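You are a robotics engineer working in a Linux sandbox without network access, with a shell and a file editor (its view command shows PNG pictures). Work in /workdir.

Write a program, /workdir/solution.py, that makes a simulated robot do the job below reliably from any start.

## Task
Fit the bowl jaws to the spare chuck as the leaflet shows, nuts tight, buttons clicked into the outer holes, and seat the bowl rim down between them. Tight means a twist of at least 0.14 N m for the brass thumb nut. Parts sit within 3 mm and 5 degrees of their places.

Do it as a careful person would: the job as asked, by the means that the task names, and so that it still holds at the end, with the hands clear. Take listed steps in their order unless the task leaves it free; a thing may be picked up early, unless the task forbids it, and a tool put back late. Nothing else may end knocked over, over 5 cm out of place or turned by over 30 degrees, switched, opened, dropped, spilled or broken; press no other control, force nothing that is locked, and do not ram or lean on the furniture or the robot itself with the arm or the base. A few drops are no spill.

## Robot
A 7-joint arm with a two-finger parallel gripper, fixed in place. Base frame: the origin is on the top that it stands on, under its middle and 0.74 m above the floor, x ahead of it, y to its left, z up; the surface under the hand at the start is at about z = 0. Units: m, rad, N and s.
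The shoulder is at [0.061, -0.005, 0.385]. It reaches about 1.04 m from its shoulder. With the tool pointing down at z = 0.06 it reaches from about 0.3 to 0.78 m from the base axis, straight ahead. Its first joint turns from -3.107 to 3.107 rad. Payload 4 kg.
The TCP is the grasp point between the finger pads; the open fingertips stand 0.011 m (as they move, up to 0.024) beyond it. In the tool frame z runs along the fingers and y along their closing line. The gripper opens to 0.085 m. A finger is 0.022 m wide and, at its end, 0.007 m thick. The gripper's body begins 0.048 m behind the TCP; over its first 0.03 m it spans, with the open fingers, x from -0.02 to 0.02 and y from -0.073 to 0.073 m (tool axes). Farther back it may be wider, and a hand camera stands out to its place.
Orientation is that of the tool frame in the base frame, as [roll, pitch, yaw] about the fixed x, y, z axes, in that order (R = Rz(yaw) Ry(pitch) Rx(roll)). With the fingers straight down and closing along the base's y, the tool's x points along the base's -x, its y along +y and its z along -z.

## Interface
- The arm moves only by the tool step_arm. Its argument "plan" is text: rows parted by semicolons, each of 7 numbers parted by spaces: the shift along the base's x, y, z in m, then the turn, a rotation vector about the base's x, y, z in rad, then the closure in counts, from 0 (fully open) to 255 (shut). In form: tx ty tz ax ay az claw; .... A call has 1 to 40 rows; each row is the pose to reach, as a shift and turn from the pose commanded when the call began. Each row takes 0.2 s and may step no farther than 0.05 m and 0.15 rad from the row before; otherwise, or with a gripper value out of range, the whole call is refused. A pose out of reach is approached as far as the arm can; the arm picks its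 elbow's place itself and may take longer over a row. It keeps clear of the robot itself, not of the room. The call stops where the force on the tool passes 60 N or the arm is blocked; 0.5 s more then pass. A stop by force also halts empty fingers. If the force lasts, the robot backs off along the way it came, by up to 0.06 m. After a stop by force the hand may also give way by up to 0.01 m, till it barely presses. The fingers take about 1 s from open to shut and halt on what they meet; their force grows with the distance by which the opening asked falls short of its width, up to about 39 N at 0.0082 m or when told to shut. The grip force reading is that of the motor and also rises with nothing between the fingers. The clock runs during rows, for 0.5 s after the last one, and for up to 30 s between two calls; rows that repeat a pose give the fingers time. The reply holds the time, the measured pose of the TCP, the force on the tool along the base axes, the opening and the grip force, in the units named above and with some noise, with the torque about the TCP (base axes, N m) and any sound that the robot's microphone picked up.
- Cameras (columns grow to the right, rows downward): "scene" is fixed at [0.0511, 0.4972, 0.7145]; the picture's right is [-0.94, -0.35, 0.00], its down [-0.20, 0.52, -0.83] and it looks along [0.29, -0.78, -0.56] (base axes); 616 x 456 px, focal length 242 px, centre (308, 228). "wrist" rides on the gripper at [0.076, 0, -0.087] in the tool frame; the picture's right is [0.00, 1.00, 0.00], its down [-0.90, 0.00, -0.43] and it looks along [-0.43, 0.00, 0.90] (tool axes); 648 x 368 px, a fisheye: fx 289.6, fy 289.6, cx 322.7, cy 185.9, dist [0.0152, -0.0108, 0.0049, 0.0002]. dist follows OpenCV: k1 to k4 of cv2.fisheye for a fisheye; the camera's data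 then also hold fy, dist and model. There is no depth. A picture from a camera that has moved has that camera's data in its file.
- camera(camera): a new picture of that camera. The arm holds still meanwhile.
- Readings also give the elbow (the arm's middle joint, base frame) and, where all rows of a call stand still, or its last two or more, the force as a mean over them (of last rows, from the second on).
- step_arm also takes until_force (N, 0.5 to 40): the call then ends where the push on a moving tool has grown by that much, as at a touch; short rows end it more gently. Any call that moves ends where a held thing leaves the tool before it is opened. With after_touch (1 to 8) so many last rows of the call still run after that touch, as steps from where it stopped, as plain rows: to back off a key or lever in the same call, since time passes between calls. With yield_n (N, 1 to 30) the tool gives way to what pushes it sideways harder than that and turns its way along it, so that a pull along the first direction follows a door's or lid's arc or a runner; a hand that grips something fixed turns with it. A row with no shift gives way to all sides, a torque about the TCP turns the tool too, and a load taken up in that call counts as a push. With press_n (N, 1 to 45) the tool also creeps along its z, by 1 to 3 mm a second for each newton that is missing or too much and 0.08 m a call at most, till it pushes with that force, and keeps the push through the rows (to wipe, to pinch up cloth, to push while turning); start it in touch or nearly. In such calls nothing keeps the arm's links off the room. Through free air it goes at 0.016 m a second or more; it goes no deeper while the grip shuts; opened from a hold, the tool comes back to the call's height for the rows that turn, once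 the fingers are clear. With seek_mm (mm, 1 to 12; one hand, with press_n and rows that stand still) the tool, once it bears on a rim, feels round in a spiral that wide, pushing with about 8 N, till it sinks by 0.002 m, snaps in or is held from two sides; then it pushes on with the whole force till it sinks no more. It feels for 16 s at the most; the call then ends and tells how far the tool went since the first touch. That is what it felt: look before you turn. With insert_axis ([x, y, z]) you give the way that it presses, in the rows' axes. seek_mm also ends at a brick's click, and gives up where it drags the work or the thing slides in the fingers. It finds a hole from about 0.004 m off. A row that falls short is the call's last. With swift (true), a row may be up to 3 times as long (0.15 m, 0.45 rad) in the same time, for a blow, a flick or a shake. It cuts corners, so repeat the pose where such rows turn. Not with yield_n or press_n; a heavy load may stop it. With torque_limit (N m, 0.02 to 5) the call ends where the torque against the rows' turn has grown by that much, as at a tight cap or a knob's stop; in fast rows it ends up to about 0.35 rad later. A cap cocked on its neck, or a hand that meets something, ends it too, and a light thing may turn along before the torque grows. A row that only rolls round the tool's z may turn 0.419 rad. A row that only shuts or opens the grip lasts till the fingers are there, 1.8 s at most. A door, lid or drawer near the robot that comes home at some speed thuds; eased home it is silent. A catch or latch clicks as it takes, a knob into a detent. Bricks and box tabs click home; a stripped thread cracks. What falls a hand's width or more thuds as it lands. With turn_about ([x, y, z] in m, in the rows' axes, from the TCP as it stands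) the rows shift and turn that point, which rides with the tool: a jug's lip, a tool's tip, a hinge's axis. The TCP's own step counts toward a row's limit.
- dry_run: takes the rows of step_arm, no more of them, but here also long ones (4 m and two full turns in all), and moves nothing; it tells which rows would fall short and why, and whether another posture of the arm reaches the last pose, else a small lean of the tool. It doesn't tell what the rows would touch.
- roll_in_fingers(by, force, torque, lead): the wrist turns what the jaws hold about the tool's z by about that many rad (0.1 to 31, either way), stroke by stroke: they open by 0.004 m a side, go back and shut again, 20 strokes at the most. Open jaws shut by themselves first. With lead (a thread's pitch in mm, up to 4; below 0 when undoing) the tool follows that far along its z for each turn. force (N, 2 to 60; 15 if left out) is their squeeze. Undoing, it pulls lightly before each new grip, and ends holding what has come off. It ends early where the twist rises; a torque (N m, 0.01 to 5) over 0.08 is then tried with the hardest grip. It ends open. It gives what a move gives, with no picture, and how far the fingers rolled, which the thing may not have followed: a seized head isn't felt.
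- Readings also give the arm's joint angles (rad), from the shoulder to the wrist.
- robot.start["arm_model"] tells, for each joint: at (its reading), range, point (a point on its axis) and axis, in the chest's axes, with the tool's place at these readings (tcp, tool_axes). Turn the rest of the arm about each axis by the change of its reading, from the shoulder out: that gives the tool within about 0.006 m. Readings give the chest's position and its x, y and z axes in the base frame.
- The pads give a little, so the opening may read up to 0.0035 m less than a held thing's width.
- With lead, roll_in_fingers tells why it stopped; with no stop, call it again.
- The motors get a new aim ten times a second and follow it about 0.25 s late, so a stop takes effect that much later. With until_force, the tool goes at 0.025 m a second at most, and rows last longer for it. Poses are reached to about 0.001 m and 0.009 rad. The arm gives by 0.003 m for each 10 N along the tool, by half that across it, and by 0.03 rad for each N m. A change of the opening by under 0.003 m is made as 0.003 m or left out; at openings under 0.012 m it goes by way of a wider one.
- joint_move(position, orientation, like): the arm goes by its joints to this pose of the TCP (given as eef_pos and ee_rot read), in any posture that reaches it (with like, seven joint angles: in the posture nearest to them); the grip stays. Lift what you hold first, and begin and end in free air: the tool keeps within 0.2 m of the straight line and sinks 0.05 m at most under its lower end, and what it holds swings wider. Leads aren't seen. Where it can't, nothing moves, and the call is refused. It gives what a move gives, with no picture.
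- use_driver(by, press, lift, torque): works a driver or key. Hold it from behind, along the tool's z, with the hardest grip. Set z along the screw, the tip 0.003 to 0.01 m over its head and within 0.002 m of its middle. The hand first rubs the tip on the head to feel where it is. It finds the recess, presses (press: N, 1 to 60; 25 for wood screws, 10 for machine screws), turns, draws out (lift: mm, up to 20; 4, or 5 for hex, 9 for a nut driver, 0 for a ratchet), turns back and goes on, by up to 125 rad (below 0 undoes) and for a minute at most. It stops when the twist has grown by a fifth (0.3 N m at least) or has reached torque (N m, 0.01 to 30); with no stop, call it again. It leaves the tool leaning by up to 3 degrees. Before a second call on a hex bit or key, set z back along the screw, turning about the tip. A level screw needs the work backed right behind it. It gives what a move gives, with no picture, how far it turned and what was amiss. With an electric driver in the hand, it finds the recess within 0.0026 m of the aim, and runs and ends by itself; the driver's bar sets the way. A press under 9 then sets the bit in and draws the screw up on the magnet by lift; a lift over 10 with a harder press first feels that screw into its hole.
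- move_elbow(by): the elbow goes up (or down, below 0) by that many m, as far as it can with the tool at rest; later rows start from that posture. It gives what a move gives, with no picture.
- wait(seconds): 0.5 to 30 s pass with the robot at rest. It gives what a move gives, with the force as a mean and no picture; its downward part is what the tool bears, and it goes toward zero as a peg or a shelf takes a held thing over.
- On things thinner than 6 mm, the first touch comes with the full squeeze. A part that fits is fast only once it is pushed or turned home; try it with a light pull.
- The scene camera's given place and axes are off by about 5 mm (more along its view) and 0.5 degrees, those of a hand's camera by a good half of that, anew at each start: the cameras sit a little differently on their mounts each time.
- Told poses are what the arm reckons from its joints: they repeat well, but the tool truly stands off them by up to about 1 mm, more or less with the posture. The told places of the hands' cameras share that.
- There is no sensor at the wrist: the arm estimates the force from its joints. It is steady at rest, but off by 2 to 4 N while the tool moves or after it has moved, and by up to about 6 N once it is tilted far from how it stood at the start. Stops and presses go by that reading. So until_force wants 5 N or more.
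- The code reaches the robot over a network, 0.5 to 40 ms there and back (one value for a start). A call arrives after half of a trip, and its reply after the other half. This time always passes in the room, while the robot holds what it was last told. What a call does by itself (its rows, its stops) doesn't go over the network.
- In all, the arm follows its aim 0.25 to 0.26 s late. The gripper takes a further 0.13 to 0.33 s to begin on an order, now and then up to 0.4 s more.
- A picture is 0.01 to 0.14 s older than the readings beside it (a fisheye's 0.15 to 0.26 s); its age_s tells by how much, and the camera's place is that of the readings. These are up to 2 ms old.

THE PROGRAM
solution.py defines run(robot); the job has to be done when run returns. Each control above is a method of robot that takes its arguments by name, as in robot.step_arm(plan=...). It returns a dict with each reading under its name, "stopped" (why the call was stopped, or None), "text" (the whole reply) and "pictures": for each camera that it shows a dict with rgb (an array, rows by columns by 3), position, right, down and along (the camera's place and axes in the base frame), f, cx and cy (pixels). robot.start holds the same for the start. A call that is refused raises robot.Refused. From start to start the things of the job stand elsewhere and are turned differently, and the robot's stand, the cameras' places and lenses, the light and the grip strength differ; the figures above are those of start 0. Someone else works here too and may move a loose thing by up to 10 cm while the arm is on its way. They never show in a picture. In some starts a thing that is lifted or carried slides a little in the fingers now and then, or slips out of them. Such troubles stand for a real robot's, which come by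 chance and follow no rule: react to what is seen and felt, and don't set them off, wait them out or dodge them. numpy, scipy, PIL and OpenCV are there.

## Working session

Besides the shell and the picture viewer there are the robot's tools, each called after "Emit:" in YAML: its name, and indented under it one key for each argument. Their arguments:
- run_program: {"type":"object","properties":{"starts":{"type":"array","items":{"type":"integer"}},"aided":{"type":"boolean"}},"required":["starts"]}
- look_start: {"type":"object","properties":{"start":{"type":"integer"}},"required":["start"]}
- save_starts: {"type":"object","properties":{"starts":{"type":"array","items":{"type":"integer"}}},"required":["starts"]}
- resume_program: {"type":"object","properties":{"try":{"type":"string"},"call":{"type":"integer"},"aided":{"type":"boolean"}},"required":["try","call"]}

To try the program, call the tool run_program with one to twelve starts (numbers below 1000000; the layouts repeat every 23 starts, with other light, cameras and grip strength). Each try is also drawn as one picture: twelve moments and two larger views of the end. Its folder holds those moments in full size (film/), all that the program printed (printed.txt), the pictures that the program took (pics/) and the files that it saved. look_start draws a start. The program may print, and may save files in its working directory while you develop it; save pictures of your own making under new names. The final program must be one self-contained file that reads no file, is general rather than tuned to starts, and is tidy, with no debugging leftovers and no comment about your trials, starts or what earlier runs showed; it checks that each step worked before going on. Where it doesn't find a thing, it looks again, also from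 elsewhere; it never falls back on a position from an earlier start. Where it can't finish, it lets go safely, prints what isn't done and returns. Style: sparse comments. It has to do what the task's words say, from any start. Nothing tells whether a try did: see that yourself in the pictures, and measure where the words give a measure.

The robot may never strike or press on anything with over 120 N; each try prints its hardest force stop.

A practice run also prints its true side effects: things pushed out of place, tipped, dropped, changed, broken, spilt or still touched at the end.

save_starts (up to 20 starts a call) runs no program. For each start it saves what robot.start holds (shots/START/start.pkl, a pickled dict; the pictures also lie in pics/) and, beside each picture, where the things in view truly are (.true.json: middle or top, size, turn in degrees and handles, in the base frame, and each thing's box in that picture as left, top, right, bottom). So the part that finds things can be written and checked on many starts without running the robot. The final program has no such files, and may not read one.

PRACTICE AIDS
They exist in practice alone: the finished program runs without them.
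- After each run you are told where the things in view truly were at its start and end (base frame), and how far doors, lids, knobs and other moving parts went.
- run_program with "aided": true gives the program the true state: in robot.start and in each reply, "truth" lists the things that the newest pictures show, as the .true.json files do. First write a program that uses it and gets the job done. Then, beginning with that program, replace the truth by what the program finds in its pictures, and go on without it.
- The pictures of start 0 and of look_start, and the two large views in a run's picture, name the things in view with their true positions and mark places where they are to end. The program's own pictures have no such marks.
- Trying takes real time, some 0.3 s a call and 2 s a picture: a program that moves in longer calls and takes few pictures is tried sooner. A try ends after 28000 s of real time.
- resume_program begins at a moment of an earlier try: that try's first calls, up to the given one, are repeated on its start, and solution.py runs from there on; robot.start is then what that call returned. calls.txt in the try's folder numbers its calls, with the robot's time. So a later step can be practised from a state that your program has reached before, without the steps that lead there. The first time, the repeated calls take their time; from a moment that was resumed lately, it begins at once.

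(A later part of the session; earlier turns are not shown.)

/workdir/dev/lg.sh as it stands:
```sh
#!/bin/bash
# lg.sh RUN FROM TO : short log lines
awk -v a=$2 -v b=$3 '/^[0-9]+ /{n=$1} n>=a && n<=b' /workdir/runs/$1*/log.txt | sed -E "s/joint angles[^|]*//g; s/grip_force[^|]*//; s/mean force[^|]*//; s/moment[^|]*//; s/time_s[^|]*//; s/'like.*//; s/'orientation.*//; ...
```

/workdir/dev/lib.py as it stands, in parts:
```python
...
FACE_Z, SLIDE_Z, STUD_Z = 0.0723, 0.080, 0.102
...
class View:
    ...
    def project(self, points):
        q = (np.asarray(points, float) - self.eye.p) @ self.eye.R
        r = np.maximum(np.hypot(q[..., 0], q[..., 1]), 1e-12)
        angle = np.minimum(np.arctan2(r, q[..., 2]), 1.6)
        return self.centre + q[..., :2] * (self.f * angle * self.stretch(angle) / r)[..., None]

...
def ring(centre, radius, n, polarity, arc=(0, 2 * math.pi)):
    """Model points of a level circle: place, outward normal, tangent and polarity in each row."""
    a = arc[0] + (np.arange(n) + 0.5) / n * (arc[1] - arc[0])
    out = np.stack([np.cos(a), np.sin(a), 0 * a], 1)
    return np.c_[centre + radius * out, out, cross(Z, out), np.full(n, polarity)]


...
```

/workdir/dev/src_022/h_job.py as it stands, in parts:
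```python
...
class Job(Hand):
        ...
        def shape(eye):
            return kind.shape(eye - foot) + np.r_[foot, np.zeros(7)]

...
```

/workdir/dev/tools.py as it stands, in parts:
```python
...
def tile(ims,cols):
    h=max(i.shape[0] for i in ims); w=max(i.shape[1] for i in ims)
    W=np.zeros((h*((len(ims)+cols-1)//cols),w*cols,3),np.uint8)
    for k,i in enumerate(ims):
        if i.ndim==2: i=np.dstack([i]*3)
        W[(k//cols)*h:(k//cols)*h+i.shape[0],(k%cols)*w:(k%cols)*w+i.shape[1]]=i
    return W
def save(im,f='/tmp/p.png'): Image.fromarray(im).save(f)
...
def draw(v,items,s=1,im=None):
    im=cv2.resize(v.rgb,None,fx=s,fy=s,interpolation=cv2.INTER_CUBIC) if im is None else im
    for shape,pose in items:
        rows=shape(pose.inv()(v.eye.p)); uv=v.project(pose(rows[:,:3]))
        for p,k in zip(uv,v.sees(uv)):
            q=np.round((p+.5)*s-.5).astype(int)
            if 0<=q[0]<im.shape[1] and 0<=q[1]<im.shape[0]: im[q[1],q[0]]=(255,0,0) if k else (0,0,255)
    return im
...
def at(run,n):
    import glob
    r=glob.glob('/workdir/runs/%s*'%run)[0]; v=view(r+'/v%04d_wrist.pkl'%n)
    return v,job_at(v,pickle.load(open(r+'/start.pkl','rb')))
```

View /tmp/p.png

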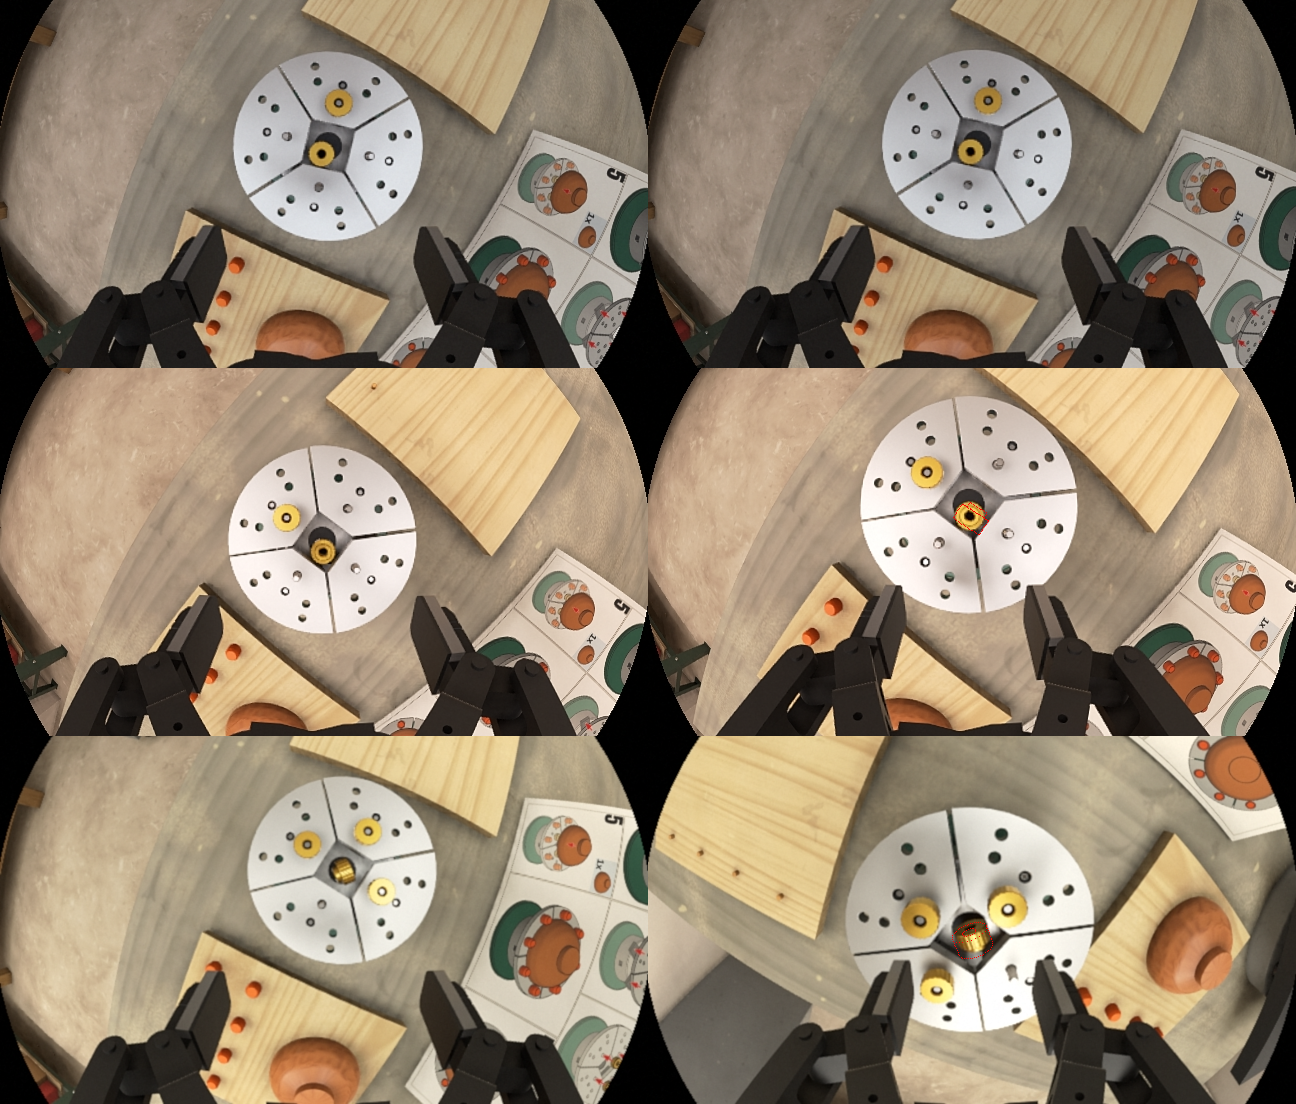

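View /tmp/q.png

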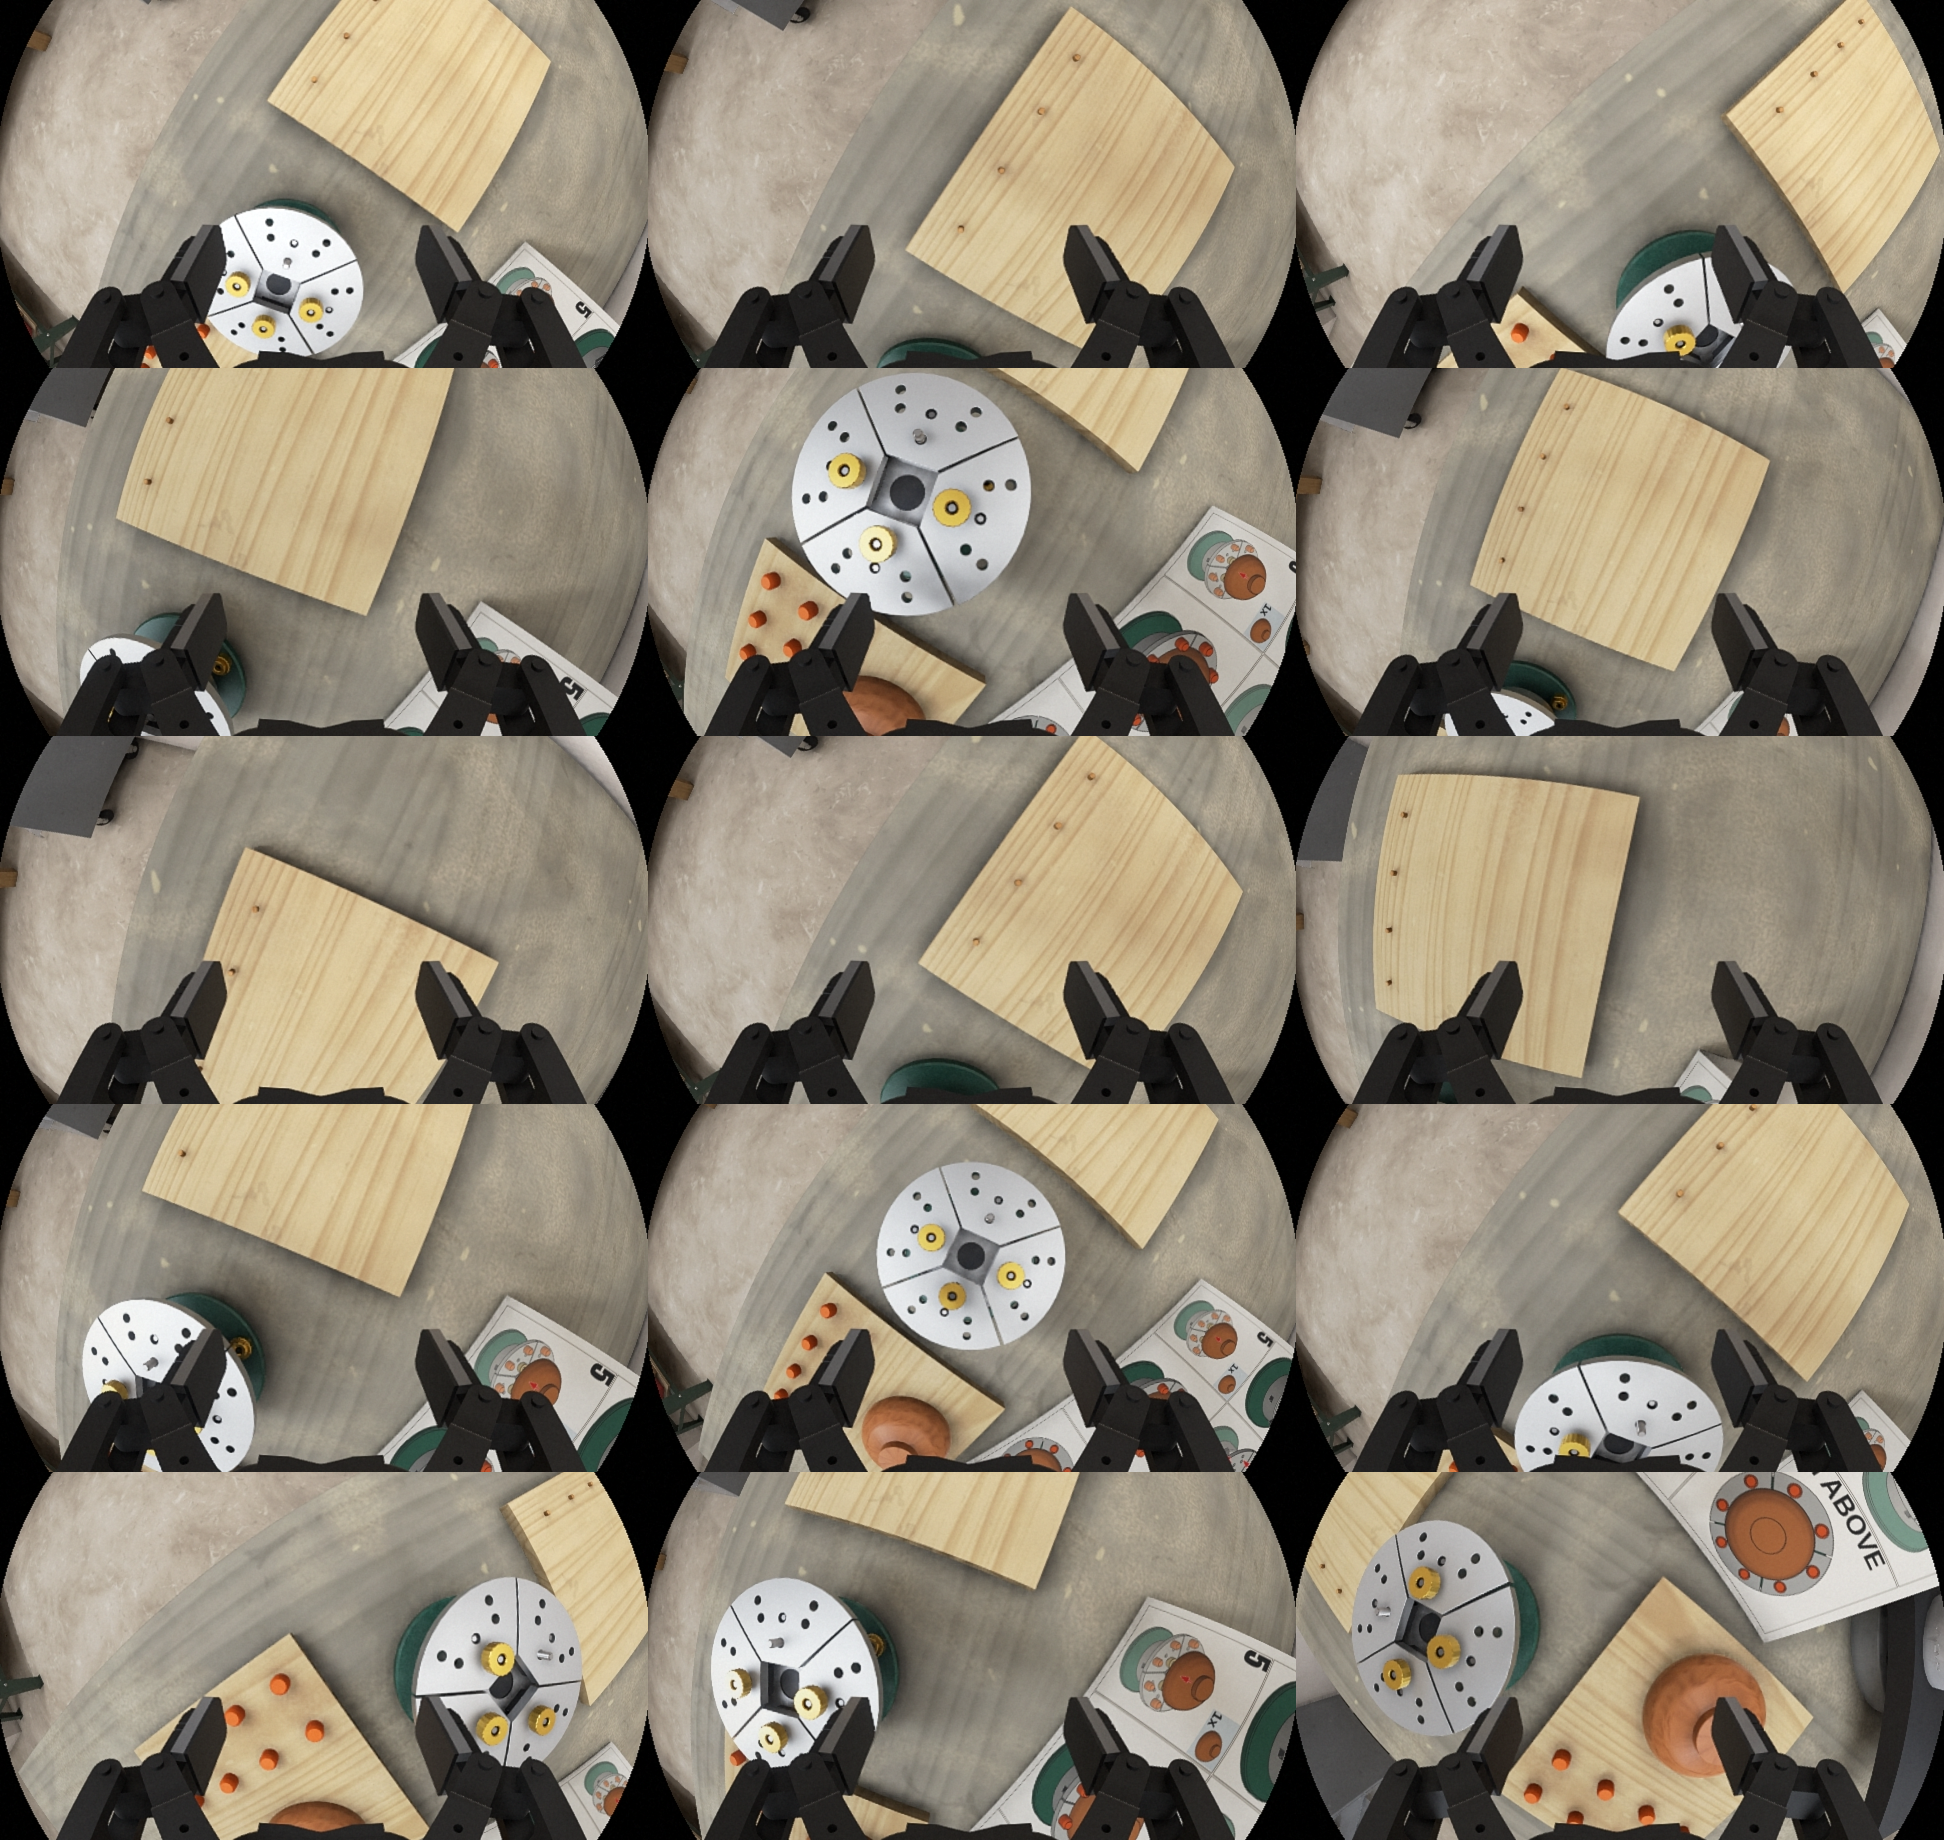

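```bash
cd /workdir/dev; ./lg.sh 034_start632 502 512 250; ./lg.sh 034_start628 402 410 250; cat > t30.py <<'E'
from tools import *
from lib import *
ims=[]
for run,n in (('034_start632',525),('034_start632',541),('029_start174',178),('033_start606',165),('032_start173',11),('033_start606',184)):
    ns=sorted(int(f[-14:-10]) for f in glob.glob('/workdir/runs/%s/v*'%run)); n=min(ns,key=lambda m:abs(m-n))
    v,j=at(run,n); c=j.room.chuck
    im=draw(v,[(lambda eye,r=r,z=z:ring(z*Z,r,90,0),c) for r,z in ((0.07,0),(0.07,0.012),(0.05,0.045),(0.05,FACE_Z))],2)
    u=(v.project(c([0,0,0.03]))*2).astype(int); x=np.clip(u[0]-300,0,im.shape[1]-600); y=np.clip(u[1]-220,0,im.shape[0]-440)
    ims.append(im[y:y+440,x:x+600])
save(tile(ims,2))
E
python3 t30.py
```

```text
502 camera wrist
## located thumb nut 0 [ 0.8239 -0.2434 0.032 ]
## grip 0.0208 15.0 0.5236 True
503 step_arm {'rows': (3, ' 0 0 0 0 0 0 158')} -> p: [0.822, -0.2429, 0.0771] ee_rot: [-3.141, -0.26, -0.26] F: [-1.9, 2.1, 1.2] g: 0.0324 
504 step_arm {'rows': (3, ' -0.0000 0.0002 -0.0080 0 0 0 158')} -> p: [0.8222, -0.2434, 0.0695] ee_rot: [-3.141, -0.26, -0.26] F: [-1.4, 0.7, 0.1] g: 0.0324 
505 step_arm {'until_force': 8, 'rows': (6, ' 0 0 -0.0220 0 0 0 158')} -> p: [0.8222, -0.2432, 0.0476] ee_rot: [-3.141, -0.26, -0.26] F: [-2.3, 1.3, 3.5] g: 0.0324 
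506 step_arm {'rows': (3, ' 0 0 0 0 0 0 255')} -> p: [0.8222, -0.2431, 0.0474] ee_rot: [-3.141, -0.262, -0.26] F: [-2.3, 1.3, 3.6] g: 0.0209 
507 step_arm {'rows': (6, ' 0 0 0.0120 0 0 0 255')} -> p: [0.8222, -0.2432, 0.0591] ee_rot: [-3.141, -0.26, -0.26] F: [-1.4, 0.4, 0.7] g: 0.0209 
508 step_arm {'rows': (5, ' 0 0 0.0250 0 0 0 255')} -> p: [0.8223, -0.2429, 0.0842] ee_rot: [-3.141, -0.26, -0.26] F: [-2.8, 0.3, 2.0] g: 0.0209 
509 joint_move {'position': [0.5549, -0.0750, 0.15], -> p: [0.6181, -0.1094, 0.14] ee_rot: [-3.14, -0.344, -0.283] F: [-1.2, 0.4, 3.6] g: 0.0 stopped: the held thing left the tool
## Trying again: the thumb nut slipped out of the fingers.
511 step_arm {'rows': (3, ' 0 0 0 0 0 0 165')} -> p: [0.6184, -0.1099, 0.1397] ee_rot: [-3.14, -0.342, -0.283] F: [-0.3, 1.1, 3.3] g: 0.03 
512 step_arm {'rows': (6, ' 0 0 0.0400 0 0 0 165')} -> p: [0.619, -0.1101, 0.1798] ee_rot: [-3.14, -0.344, -0.283] F: [-1.4, 1.3, -0.1] g: 0.03 
402 step_arm {'rows': (3, ' 0.0001 -0.0001 -0.0080 0 0 0 158')} -> p: [0.8199, -0.262, 0.0697] ee_rot: [3.14, -0.256, -0.259] F: [0.2, 0.5, -3.2] g: 0.0327 
403 step_arm {'until_force': 8, 'rows': (6, ' 0 0 -0.0220 0 0 0 158')} -> p: [0.82, -0.2619, 0.0474] ee_rot: [3.14, -0.256, -0.259] F: [-0.3, -0.6, -2.8] g: 0.0327 
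404 step_arm {'rows': (3, ' 0 0 0 0 0 0 255')} -> p: [0.82, -0.2619, 0.0475] ee_rot: [3.14, -0.256, -0.259] F: [-0.3, -0.5, -2.6] g: 0.0208 
405 step_arm {'rows': (6, ' 0 0 0.0120 0 0 0 255')} -> p: [0.8196, -0.2615, 0.0596] ee_rot: [3.14, -0.256, -0.259] F: [-0.8, -1.7, -2.6] g: 0.0208 
406 step_arm {'rows': (5, ' 0 0 0.0250 0 0 0 255')} -> p: [0.8196, -0.2616, 0.0851] ee_rot: [3.14, -0.256, -0.259] F: [0.7, -0.1, -2.4] g: 0.0208 
407 joint_move {'position': [0.5318, -0.0770, 0.15], -> p: [0.5319, -0.0773, 0.1498] ee_rot: [-3.14, -0.485, -0.26] F: [0.4, -0.6, -1.2] g: 0.0208 
## DROP [ 0.5319 -0.0773 0.1498]
408 step_arm {'rows': (3, ' 0 0 0 0 0 0 0')} -> p: [0.5322, -0.0775, 0.1497] ee_rot: [3.14, -0.494, -0.258] F: [1.5, -0.3, -0.1] g: 0.0853 heard: thud, thud, thud, thud
## Trying again: the thumb nut slipped out of the fingers.
410 step_arm {'rows': (3, ' 0 0 0 0 0 0 0')} -> p: [0.5322, -0.0775, 0.1497] ee_rot: [3.14, -0.494, -0.258] F: [1.4, -0.3, -0.1] g: 0.0853 
```

View /tmp/p.png

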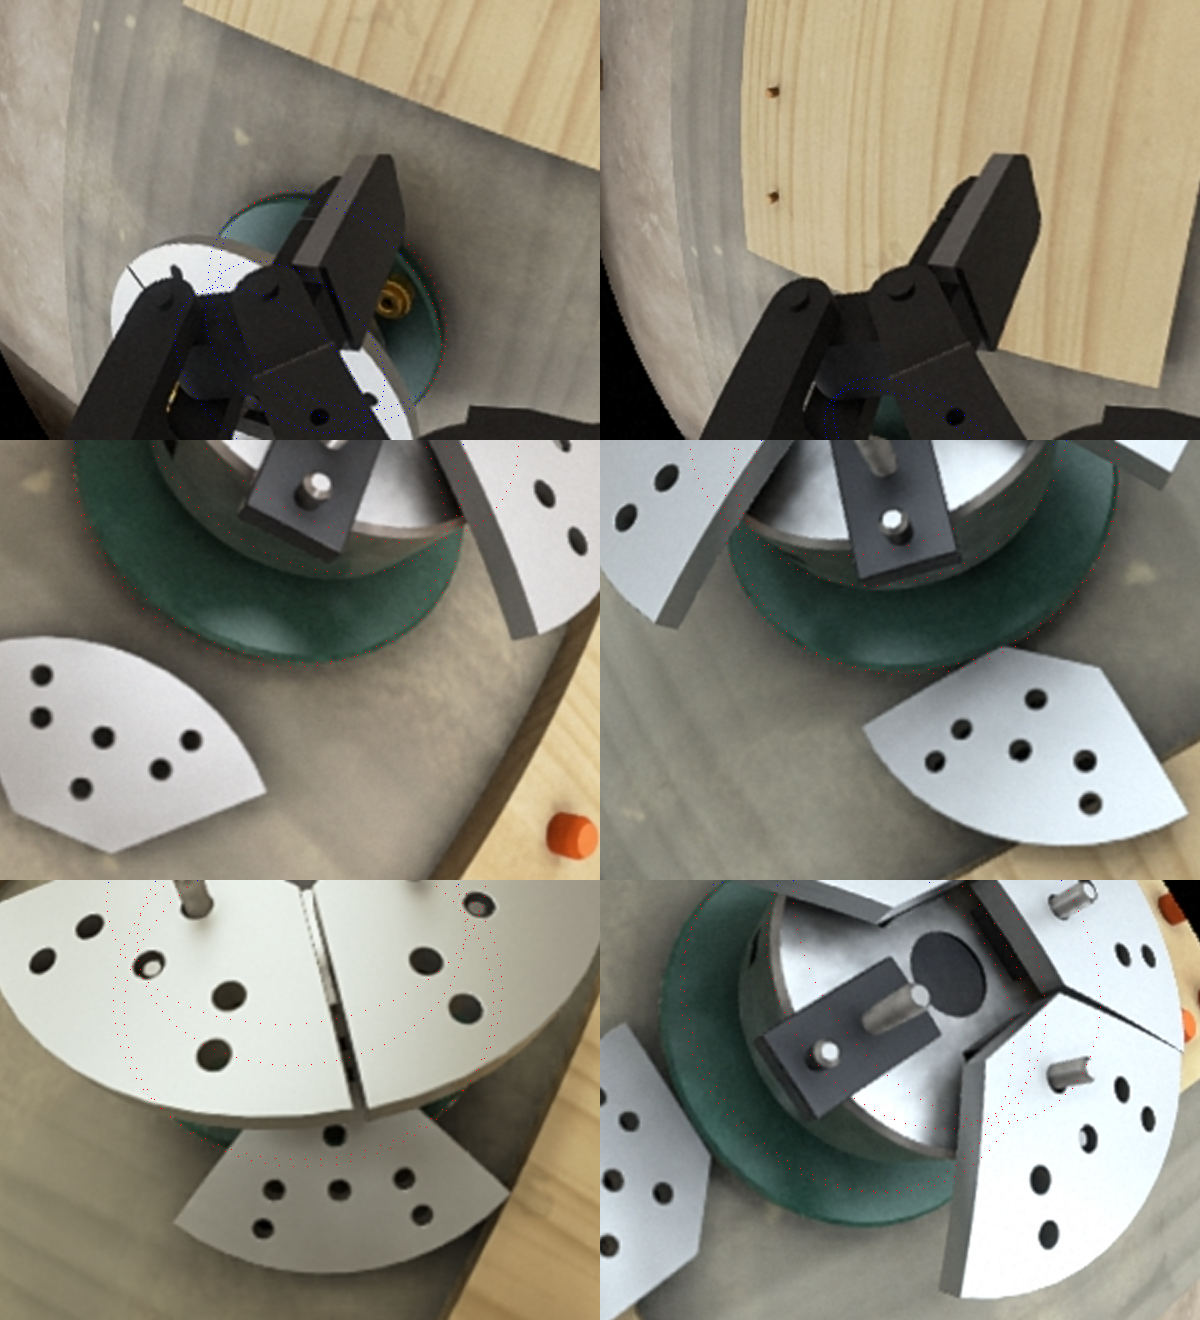

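```bash
cd /workdir/dev; cat build.sh; wc -l src/*; ls
```

```text
#!/bin/bash
# build.sh [experiment.py] : dev build with the spy wrapper; build.sh final : the clean program
cd /workdir/dev
if [ "$1" = final ]; then cat src/*.py | grep -v '^ *note(' > ../solution.py; else cat src/*.py $@ devwrap.py > ../solution.py; fi
cat src/*.py > lib.py
python3 -m py_compile ../solution.py
  131 src/a_geom.py
  151 src/b_arm.py
  220 src/c_view.py
  159 src/d_shapes.py
  212 src/e_find.py
  152 src/f_room.py
  283 src/g_plan.py
  272 src/h_hand.py
  339 src/i_job.py
 1919 total
G0.pkl
arm0.py
ba.py
base.py
build.sh
devwrap.py
e1.py
e2.py
e3.py
e4.py
ed.py
ex1.py
ex10.py
ex11.py
ex12.py
ex13.py
ex14.py
ex15.py
ex16.py
ex17.py
ex18.py
ex19.py
ex2.py
ex3.py
ex4.py
ex5.py
ex6.py
ex7.py
ex8.py
ex9.py
exlib.py
expick.py
lg.sh
lib.py
lib_old.py
mkres.py
n1.py
n10.py
n11.py
n12.py
n2.py
n3.py
n4.py
n5.py
n6.py
n7.py
n8.py
n9.py
notes.sh
plates.pkl
plates_tail.py
q.py
rooms.pkl
s1.py
s2.py
s3.py
s4.py
s5.py
s6.py
s7.py
src
src_022
src_027
src_029
src_031
src_034
survey.py
t1.py
t10.py
t11.py
t12.py
t13.py
t14.py
t15.py
t16.py
t17.py
t18.py
t19.py
t2.py
t20.py
t21.py
t22.py
t23.py
t24.py
t25.py
t26.py
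t27.py
t28.py
t29.py
t3.py
t30.py
t4.py
t5.py
t6.py
t7.py
t8.py
t9.py
tools.py
```

```bash
cd /workdir/dev; cat src/a_geom.py src/b_arm.py src/c_view.py
```

```text
"""Fits four jaw plates, four thumb nuts, eight buttons and a bowl to the spare chuck."""
import contextlib
import copy
import functools
import itertools
import math

import cv2
import numpy as np
from scipy.ndimage import gaussian_filter1d
from scipy.spatial import ConvexHull
from scipy.spatial.transform import Rotation

X, Y, Z = np.eye(3)
MM = 0.001
DEG = math.pi / 180

# The parts, in metres. A plate's origin is the chuck's axis in its top face, y along its slide.
BOARD_Z = 0.018
FACE_Z, SLIDE_Z, STUD_Z = 0.0723, 0.080, 0.102
STUD_R, PIN_R, INNER_R, OUTER_R = 0.033, 0.050, 0.052, 0.065
PLATE_T, PLATE_IN, PLATE_OUT, HOLE_R = 0.010, 0.0182, 0.0767, 0.0036
PLATE_MID = np.array([0, (PLATE_IN + PLATE_OUT) / 2, 0])
DECK_Z = SLIDE_Z + PLATE_T
NUT_R, NUT_H, HEAD_H, BOSS_R, BORE_R = 0.010, 0.014, 0.0105, 0.0065, 0.0038
BUTTON_R, BUTTON_H, CROWN_R, CROWN_H, STEM_R, STEM_H = 0.008, 0.016, 0.00605, 0.004, 0.0027, 0.009
BOWL_R, BOWL_H, FOOT_R, FOOT_H = 0.0558, 0.056, 0.0216, 0.010
JAW_BOARD, BUTTON_BOARD = (0.135, 0.130), (0.105, 0.130)

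FULL_GAP, FINGER = 0.085, 0.022


class Failed(Exception):
    """The job cannot go on."""


class Setback(Exception):
    """A step went wrong and may be tried again."""


def unit(v):
    v = np.asarray(v, float)
    return v / np.maximum(np.linalg.norm(v, axis=-1, keepdims=True), 1e-12)


def norm(v):
    return float(np.linalg.norm(v))


def cross(a, b):
    a, b = np.asarray(a, float), np.asarray(b, float)
    return a[..., [1, 2, 0]] * b[..., [2, 0, 1]] - a[..., [2, 0, 1]] * b[..., [1, 2, 0]]


def turn(v):
    return cv2.Rodrigues(np.array(v, float))[0]


def turn_of(R):
    return Rotation.from_matrix(R).as_rotvec()


def squared(M):
    u, _, vt = np.linalg.svd(M)
    return u @ vt


def yawed(a):
    return turn(a * Z)


def heading(v):
    return math.atan2(v[1], v[0])


def toward(a):
    return np.array([math.cos(a), math.sin(a), 0.0])


def wrap(a, period=2 * math.pi):
    return (a + period / 2) % period - period / 2


def at_height(p, z):
    return np.array([p[0], p[1], z])


def apart(p, q):
    return math.hypot(p[0] - q[0], p[1] - q[1])


def near_any(p, places, within):
    return any(apart(p, place) < within for place in places)


def hand_axes(side, lean=0.0):
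    """Tool axes with the camera on the heading `side` and the fingers swung that way by `lean`."""
    return yawed(side) @ turn(-lean * Y) @ np.diag([1.0, -1.0, -1.0])


def tip_length(gap):
    """How far the fingertips stand beyond the TCP at this opening."""
    return math.sqrt(0.0575 ** 2 - (gap / 2 - 0.0055) ** 2) - 0.033


class Pose:
    def __init__(self, p, R=None):
        self.p = np.array(p, float)
        self.R = np.eye(3) if R is None else np.array(R, float)

    def __call__(self, points):
        return np.asarray(points, float) @ self.R.T + self.p

    def __matmul__(self, other):
        return Pose(self(other.p), self.R @ other.R)

    def inv(self):
        return Pose(-self.R.T @ self.p, self.R.T)

    def shifted(self, d):
        return Pose(self.p + d, self.R)

    def blend(self, other, s):
        return Pose(self.p + s * (other.p - self.p), turn(s * turn_of(other.R @ self.R.T)) @ self.R)

    @property
    def tilt(self):
        return math.acos(np.clip(self.R[2, 2], -1, 1))


NOMINAL_MOUNT = Pose([0.0762, 0, -0.087], squared(np.array([[0, 1, 0], [-0.9026, 0, -0.4304], [-0.4304, 0, 0.9026]]).T))


class Kinematics:
    def __init__(self, start):
        model = start['arm_model']
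        chest = Pose(start['chest position'], np.array(start['chest axes']).T)
        self.rest = np.array(model['at'])
        self.low, self.high = np.array(model['range']).T
        self.points = chest(model['point'])
        self.axes = unit(model['axis']) @ chest.R.T
        self.tool = chest @ Pose(model['tcp'], squared(np.array(model['tool_axes']).T))
        self.shoulder = at_height(self.points[0], self.points[1][2])
        self.upper = norm(self.points[3] - self.points[1])
        self.fore = norm(self.points[5] - self.points[3])
        self.hand = norm(self.tool.p - self.points[5])

    def forward(self, q):
        R, t = np.eye(3), np.zeros(3)
        points, axes = [], []
        for point, axis, angle in zip(self.points, self.axes, q - self.rest):
            points.append(R @ point + t)
            axes.append(R @ axis)
            R = R @ turn(axis * angle)
            t = points[-1] - R @ point
        return Pose(t, R) @ self.tool, np.array(points), np.array(axes)

    def azimuth(self, p):
        return heading(p - self.shoulder)

    def span(self, pose):
        return norm(pose.p - pose.R[:, 2] * self.hand - self.shoulder)

    def in_span(self, pose):
        return 0.256 < self.span(pose) < self.upper + self.fore - 0.008

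    def solve(self, pose, q):
        """Joint angles for this pose near q, with the third joint kept."""
        q, free = q.copy(), [0, 1, 3, 4, 5, 6]
        for _ in range(25):
            now, points, axes = self.forward(q)
            miss = np.r_[pose.p - now.p, 0.3 * turn_of(pose.R @ now.R.T)]
            if norm(miss) < 3e-4:
                q[6] = wrap(q[6])
                return q
            J = np.c_[cross(axes, now.p - points), 0.3 * axes].T[:, free]
            step = np.linalg.solve(J.T @ J + 1e-5 * np.eye(6), J.T @ miss)
            q[free] += step * min(1.0, 0.5 / np.abs(step).max())
        return None

    def posture(self, pose):
        """An elbow-up posture with room in every joint, or None."""
        if not self.in_span(pose):
            return None
        wrist = pose.p - pose.R[:, 2] * self.hand - self.shoulder
        a, b, d = self.upper, self.fore, norm(wrist)
        bend = math.pi - math.acos((a * a + b * b - d * d) / (2 * a * b))
        lift = math.acos(wrist[2] / d) - math.acos((a * a + d * d - b * b) / (2 * a * d))
        swing = heading(wrist)
        pitch = math.pi - math.asin(np.clip(pose.R[:, 2] @ toward(swing), -1, 1))
        seed = np.array([swing, lift, 0, bend, 0, pitch - lift - bend, wrap(heading(pose.R[:, 0]) - swing)])
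        for swivel in (0, 0.3, -0.3, 0.6, -0.6):
            seed[2] = swivel
            q = self.solve(pose, seed)
            room = np.array([0.1, 0.1, 0.1, 0.02, 0.1, 0.05, 0.12])
            if q is not None and np.all(q > self.low + room) and np.all(q < self.high - room):
                return q
        return None


class Arm:
    """Moves the robot, and keeps its readings and the pose that it was last sent to."""

    def __init__(self, robot):
        self.robot = robot
        self.kin = Kinematics(robot.start)
        self.mount = NOMINAL_MOUNT
        self.claw = self.clicks = 0
        self.read(robot.start)

    def read(self, reply, aim=None):
        self.pose = Pose(reply['eef_pos'], Rotation.from_euler('xyz', reply['ee_rot']).as_matrix())
        self.q = np.array(reply['joint angles'], float)
        self.gap = reply['finger_gap']
        self.force = np.array(reply['contact_force'], float)
        self.stopped = reply['stopped']
        self.clicks += 'snap' in reply['text']
        self.aim = aim if aim is not None and not self.stopped else self.pose
        if norm(self.aim.p - self.pose.p) > 2 * MM + 0.8 * MM * norm(self.force):
            self.aim = self.pose

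    def send(self, poses, **options):
        rows = (np.r_[p.p - self.aim.p, turn_of(p.R @ self.aim.R.T)] for p in poses)
        plan = '; '.join(' '.join('%.5f' % v for v in row) + ' %d' % self.claw for row in rows)
        self.read(self.robot.step_arm(plan=plan, **options), None if 'press_n' in options else poses[-1])

    def path(self, goals, step):
        poses, last = [], self.aim
        for goal in goals:
            n = max(1, math.ceil(max(norm(goal.p - last.p) / step, norm(turn_of(goal.R @ last.R.T)) / 0.12)))
            poses += [last.blend(goal, (i + 1) / n) for i in range(n)]
            last = goal
        return poses

    def move(self, *goals, step=0.03, rest=1, **options):
        """Straight lines through the goals. Tells whether the arm got there unstopped."""
        poses = self.path(goals, step) + [goals[-1]] * rest
        for i in range(0, len(poses), 40):
            self.send(poses[i:i + 40], **options)
            if self.stopped:
                return False
        return True

    def shift(self, d, **options):
        return self.move(self.aim.shifted(d), **options)

    def settle(self, goal):
        """Makes up for a miss that is larger than the joints' smallest steps."""
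        for _ in range(2):
            miss = goal.p - self.pose.p
            if norm(miss) > 0.75 * MM and not self.stopped:
                self.shift(0.7 * miss)

    def swing(self, goal, q=None, halvings=2):
        """A move by the joints, which also sets the elbow upright. Tells whether the robot took it."""
        q = self.kin.posture(goal) if q is None else q
        rpy = Rotation.from_matrix(goal.R).as_euler('xyz')
        try:
            self.read(self.robot.joint_move(position=goal.p.tolist(), orientation=rpy.tolist(), like=q.tolist()), goal)
            return True
        except self.robot.Refused:
            half = (self.q + q) / 2
            if not halvings or not self.swing(self.kin.forward(half)[0], half, halvings - 1):
                return False
            return bool(self.stopped) or self.swing(goal, q, halvings - 1)

    def grip(self, gap):
        self.claw = int(np.clip(round(255 * (1 - gap / FULL_GAP)), 0, 255))
        self.send([self.aim] * 3)

    def screw(self, by, torque):
        """Screws what is between the fingers down, or up if `by` is below 0. Tells whether the torque was reached."""
        self.read(self.robot.roll_in_fingers(by=by, lead=math.copysign(1.0, by), torque=torque))
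        self.claw = round(255 * (1 - self.gap / FULL_GAP))
        return 'twist' in (self.stopped or '')

    def pause(self, seconds=0.5):
        self.read(self.robot.wait(seconds=seconds), self.aim)

    def look(self):
        picture = self.robot.camera(camera='wrist')['pictures']['wrist']
        return View(picture, self.pose, self.mount, self.gap)


LIGHTER, DARKER = 1, -1


class View:
    """A wrist picture, placed by the tool's pose and the camera's true mount."""

    def __init__(self, picture, tool, mount, gap):
        self.rgb = np.ascontiguousarray(picture['rgb'][..., :3], np.uint8)
        self.light = ((self.rgb / 255.0) ** 2.2).astype(np.float32)
        self.f = picture['f']
        self.centre = np.array([picture['cx'], picture['cy']])
        self.k = picture['dist']
        self.size = np.array(self.rgb.shape[1::-1])
        self.tool, self.eye, self.gap = tool, tool @ mount, gap
        self.clear = self.unhidden()

    def unhidden(self):
        """The pixels that show the room: neither the fingers nor the lens's rim."""
        hidden = np.zeros(self.rgb.shape[:2], np.uint8)
        h, t = self.gap / 2, tip_length(self.gap)
        pad = [(h, t), (h + 0.008, t), (h + 0.014, t - 0.02), (h + 0.014, t - 0.04), (h, t - 0.04)]
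        links = [(h + 0.004, t - 0.04), (h + 0.03, t - 0.037), (max(h + 0.036, 0.055), t - 0.06),
                 (0.07, -0.085), (0.004, -0.085), (0.004, -0.07)]
        for side in (-1, 1):
            for width, outline in ((0.0115, pad), (0.02, links)):
                corners = [[x, side * y, z] for x in (-width, 0, width) for y, z in outline]
                cv2.fillConvexPoly(hidden, cv2.convexHull(self.project(self.tool(corners)).round().astype(np.int32)), 1)
        hidden = cv2.dilate(hidden, np.ones((5, 5), np.uint8))
        v, u = np.indices(hidden.shape)
        clear = (hidden == 0) & (np.hypot(u - self.centre[0], v - self.centre[1]) < 1.08 * self.f)
        clear[:3] = clear[-22:] = clear[:, :3] = clear[:, -3:] = False
        return clear

    def blank(self, corners):
        """Leaves out what lies within the outline of these corners."""
        corners = np.vstack([np.linspace(a, b, 8) for a, b in itertools.combinations(corners, 2)])
        corners = corners[unit(corners - self.eye.p) @ self.eye.R[:, 2] > 0.1]
        if len(corners) > 2:
            mask = np.zeros(self.clear.shape, np.uint8)
            cv2.fillConvexPoly(mask, cv2.convexHull(self.project(corners).round().astype(np.int32)), 1)
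            self.clear &= mask == 0

    def stretch(self, angle):
        a = angle * angle
        return 1 + a * (self.k[0] + a * (self.k[1] + a * (self.k[2] + a * self.k[3])))

    def project(self, points):
        q = (np.asarray(points, float) - self.eye.p) @ self.eye.R
        r = np.maximum(np.hypot(q[..., 0], q[..., 1]), 1e-12)
        angle = np.minimum(np.arctan2(r, q[..., 2]), 1.6)
        return self.centre + q[..., :2] * (self.f * angle * self.stretch(angle) / r)[..., None]

    def rays(self, uv):
        xy = (np.asarray(uv, float) - self.centre) / self.f
        r = np.maximum(np.linalg.norm(xy, axis=-1, keepdims=True), 1e-12)
        angle = r
        for _ in range(5):
            angle = r / self.stretch(angle)
        return np.concatenate([xy * np.sin(angle) / r, np.cos(angle)], -1) @ self.eye.R.T

    def on_level(self, uv, z):
        d = self.rays(uv)
        return self.eye.p + d * ((z - self.eye.p[2]) / np.minimum(d[..., 2:], -1e-3))

    def sees(self, uv):
        at = np.clip(np.round(uv).astype(int), 0, self.size - 1)
        return self.clear[at[..., 1], at[..., 0]]

    def sample(self, image, uv):
        uv = uv.astype(np.float32)
        return cv2.remap(image, uv[..., 0], uv[..., 1], cv2.INTER_LINEAR, borderMode=cv2.BORDER_REPLICATE)

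    def edges(self, points, outward, along, polarity, reach):
        """The picture's edge next to each model point: its place, normal and strength.

        Polarity tells how the outside differs: LIGHTER, DARKER or, if 0, in any way."""
        uv = self.project(points)
        tangent = unit(self.project(points + 1e-4 * along) - uv)
        normal = tangent[:, ::-1] * [-1, 1]
        normal *= np.where(np.sum((self.project(points + 1e-4 * outward) - uv) * normal, 1) < 0, -1, 1)[:, None]
        s = np.arange(-reach - 3, reach + 3.01, 0.25)
        across = uv[:, None] + normal[:, None] * s[:, None]
        profile = sum(self.sample(self.light, across + k * tangent[:, None]) for k in (-0.8, 0, 0.8)) / 3
        slope = gaussian_filter1d(profile, 2.5, axis=1, order=1, mode='nearest') * 4
        level = gaussian_filter1d(profile.mean(2), 8, axis=1, mode='nearest')
        sign = polarity[:, None]
        change = np.where(sign == 0, np.linalg.norm(slope, axis=2) / 1.7, sign * slope.mean(2))
        strength = change / np.sqrt(level + 0.01) * 115
        peak = (change >= np.roll(change, 1, 1)) & (change > np.roll(change, -1, 1)) & (np.abs(s) <= reach)
        score = np.where(peak, strength * np.exp(-0.5 * (s / reach) ** 2), 0)
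        row, i = np.arange(len(uv)), np.clip(score.argmax(1), 1, len(s) - 2)
        a, b, c = change[row, i - 1], change[row, i], change[row, i + 1]
        offset = s[i] + 0.25 * np.clip(0.5 * (a - c) / np.minimum(a - 2 * b + c, -1e-9), -1, 1)
        weight = np.where(score[row, i] > 2.0, np.minimum(strength[row, i] / 12, 1), 0)
        return offset, normal, weight, self.sees(uv) & self.sees(uv + normal * offset[:, None])


class Plan:
    """Views redrawn as seen from straight above, true to scale at one height."""

    def __init__(self, views, centre, half, cell, z):
        self.cell, n = cell, int(2 * half / cell)
        self.corner = at_height(centre, z) - [half, half, 0]
        self.places = self.corner + np.dstack([*np.indices((n, n))[::-1], np.zeros((n, n))]) * cell
        total, count = np.zeros((n, n, 3), np.float32), np.zeros((n, n), np.float32)
        for view in views:
            uv = view.project(self.places)
            seen = view.sees(uv)
            total += np.log(view.sample(view.light, uv) + 0.004) * seen[..., None]
            count += seen
        self.seen = count > 0
        log = total / np.maximum(count, 1)[..., None]
        self.shade, self.red, self.yellow = log.mean(2), log[..., 0] - log[..., 1], log[..., 1] - log[..., 2]

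    def peaks(self, score, floor, spacing, most):
        """The cells of the best local maxima."""
        k = 2 * int(spacing / self.cell) + 1
        j, i = np.nonzero((score >= cv2.dilate(score, np.ones((k, k), np.uint8))) & (score > floor))
        return [(j[n], i[n]) for n in np.argsort(-score[j, i])[:most]]

    def mean(self, image, region):
        """The image's mean over the seen part of a sliding region, and the share seen."""
        kernel = (region / region.sum()).astype(np.float32)
        share = cv2.filter2D(self.seen.astype(np.float32), -1, kernel, borderType=cv2.BORDER_CONSTANT)
        total = cv2.filter2D((image * self.seen).astype(np.float32), -1, kernel, borderType=cv2.BORDER_CONSTANT)
        return total / np.maximum(share, 0.02), share

    def search(self, image, regions, half, angles, grain, floor, most, share=0.75):
        """Poses at which the image is higher in the first of two regions than in the second."""
        g = np.arange(-int(half / self.cell), int(half / self.cell) + 1) * self.cell
        x, y = np.meshgrid(g, g)
        best, best_angle = np.zeros_like(self.shade), np.zeros_like(self.shade)
        for a in angles:
            pair = regions(x * math.cos(a) + y * math.sin(a), y * math.cos(a) - x * math.sin(a))
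            (high, seen), (low, seen_too) = (self.mean(image, region) for region in pair)
            scatter = sum(self.mean(image ** 2, region)[0] for region in pair) - high ** 2 - low ** 2
            score = (high - low) / np.sqrt(np.abs(scatter) + grain ** 2) * (seen > share) * (seen_too > share / 2)
            best_angle[score > best] = a
            best = np.maximum(best, score)
        return [Pose(self.places[c], yawed(best_angle[c])) for c in self.peaks(best, floor, 0.6 * half, most)]


def ring(centre, radius, n, polarity, arc=(0, 2 * math.pi)):
    """Model points of a level circle: place, outward normal, tangent and polarity in each row."""
    a = arc[0] + (np.arange(n) + 0.5) / n * (arc[1] - arc[0])
    out = np.stack([np.cos(a), np.sin(a), 0 * a], 1)
    return np.c_[centre + radius * out, out, cross(Z, out), np.full(n, polarity)]


def stroke(a, b, n, polarity, outward=None):
    """Model points of a straight edge; by default its outside is on the right."""
    a, b = np.array(a, float), np.array(b, float)
    along = unit(b - a)
    outward = cross(along, Z) if outward is None else outward
    places = a + 1.5 * MM * along + np.linspace(0, 1, n)[:, None] * (b - a - 3 * MM * along)
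    return np.c_[places, np.tile(np.r_[outward, along, polarity], (n, 1))]


def placed(shape, pose, eye):
    """The model points of a shape that stands at this pose."""
    rows = shape(pose.inv()(eye))
    return np.c_[pose(rows[:, :3]), rows[:, 3:6] @ pose.R.T, rows[:, 6:9] @ pose.R.T, rows[:, 9]]


def facing(rows, eye):
    return np.sum((eye - rows[:, :3]) * rows[:, 3:6], 1) > 0


def outline(rows, eye, height):
    """The silhouette of a prism whose top edge is given."""
    rows = rows.copy()
    rows[facing(rows, eye), 2] -= height
    return rows


class Fit:
    """Lays a shape's edges onto one or more views.

    `loose` gives the spread allowed to the shape's shift and turn in the frame `axes` (0 holds it).
    With `mount` the camera's place on the hand is fitted too."""

    def __init__(self, views, shape, pose, loose, reaches=(6, 4, 2.5, 1.5, 1.5), axes=None, mount=None):
        self.pose, self.mount = pose, mount
        axes = np.eye(3) if axes is None else axes
        spread = np.r_[loose, [0.006] * 3 + [0.008] * 3 if mount else [0] * 6]
        free = spread > 0
        total = np.zeros(free.sum())
        for reach in reaches:
            found = [self.observe(view, shape, reach, axes) for view in views]
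            J, offset, weight = (np.concatenate(x) for x in zip(*found))
            J, prior = J[:, free], (0.5 / spread[free]) ** 2
            step = np.zeros(free.sum())
            for scale in reach * np.array([1, 0.7, 0.5, 0.35, 0.25, 0.25, 0.25]):
                w = weight / (1 + ((J @ step - offset) / max(scale, 0.35)) ** 2) ** 2
                step = np.linalg.solve(J.T @ (J * w[:, None]) + np.diag(prior), J.T @ (w * offset) - prior * total)
            total += step
            full = np.zeros(12)
            full[free] = step
            self.pose = Pose(self.pose.p + axes @ full[:3], turn(axes @ full[3:6]) @ self.pose.R)
            if mount:
                self.mount = self.mount @ Pose(full[6:9], turn(full[9:]))
                for view in views:
                    view.eye = view.tool @ self.mount
        self.count = len(offset)
        self.match = float(np.sum((np.abs(J @ step - offset) < 0.7) & (weight > 0))) / max(self.count, 1)

    def observe(self, view, shape, reach, axes):
        rows = placed(shape, self.pose, view.eye.p)
        points = rows[:, :3]
        offset, normal, weight, seen = view.edges(points, rows[:, 3:6], rows[:, 6:9], rows[:, 9], reach)
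        uv = view.project(points)
        slope = np.stack([np.sum((view.project(points + 1e-5 * e) - uv) * normal, 1) / 1e-5 for e in np.eye(3)], 1)
        J = np.c_[slope @ axes, cross(points - self.pose.p, slope) @ axes,
                  -slope @ view.eye.R, -cross(points - view.eye.p, slope) @ view.eye.R]
        return J[seen], offset[seen], weight[seen]

    def holds(self, match, count):
        return self.match >= match and self.count >= count
```

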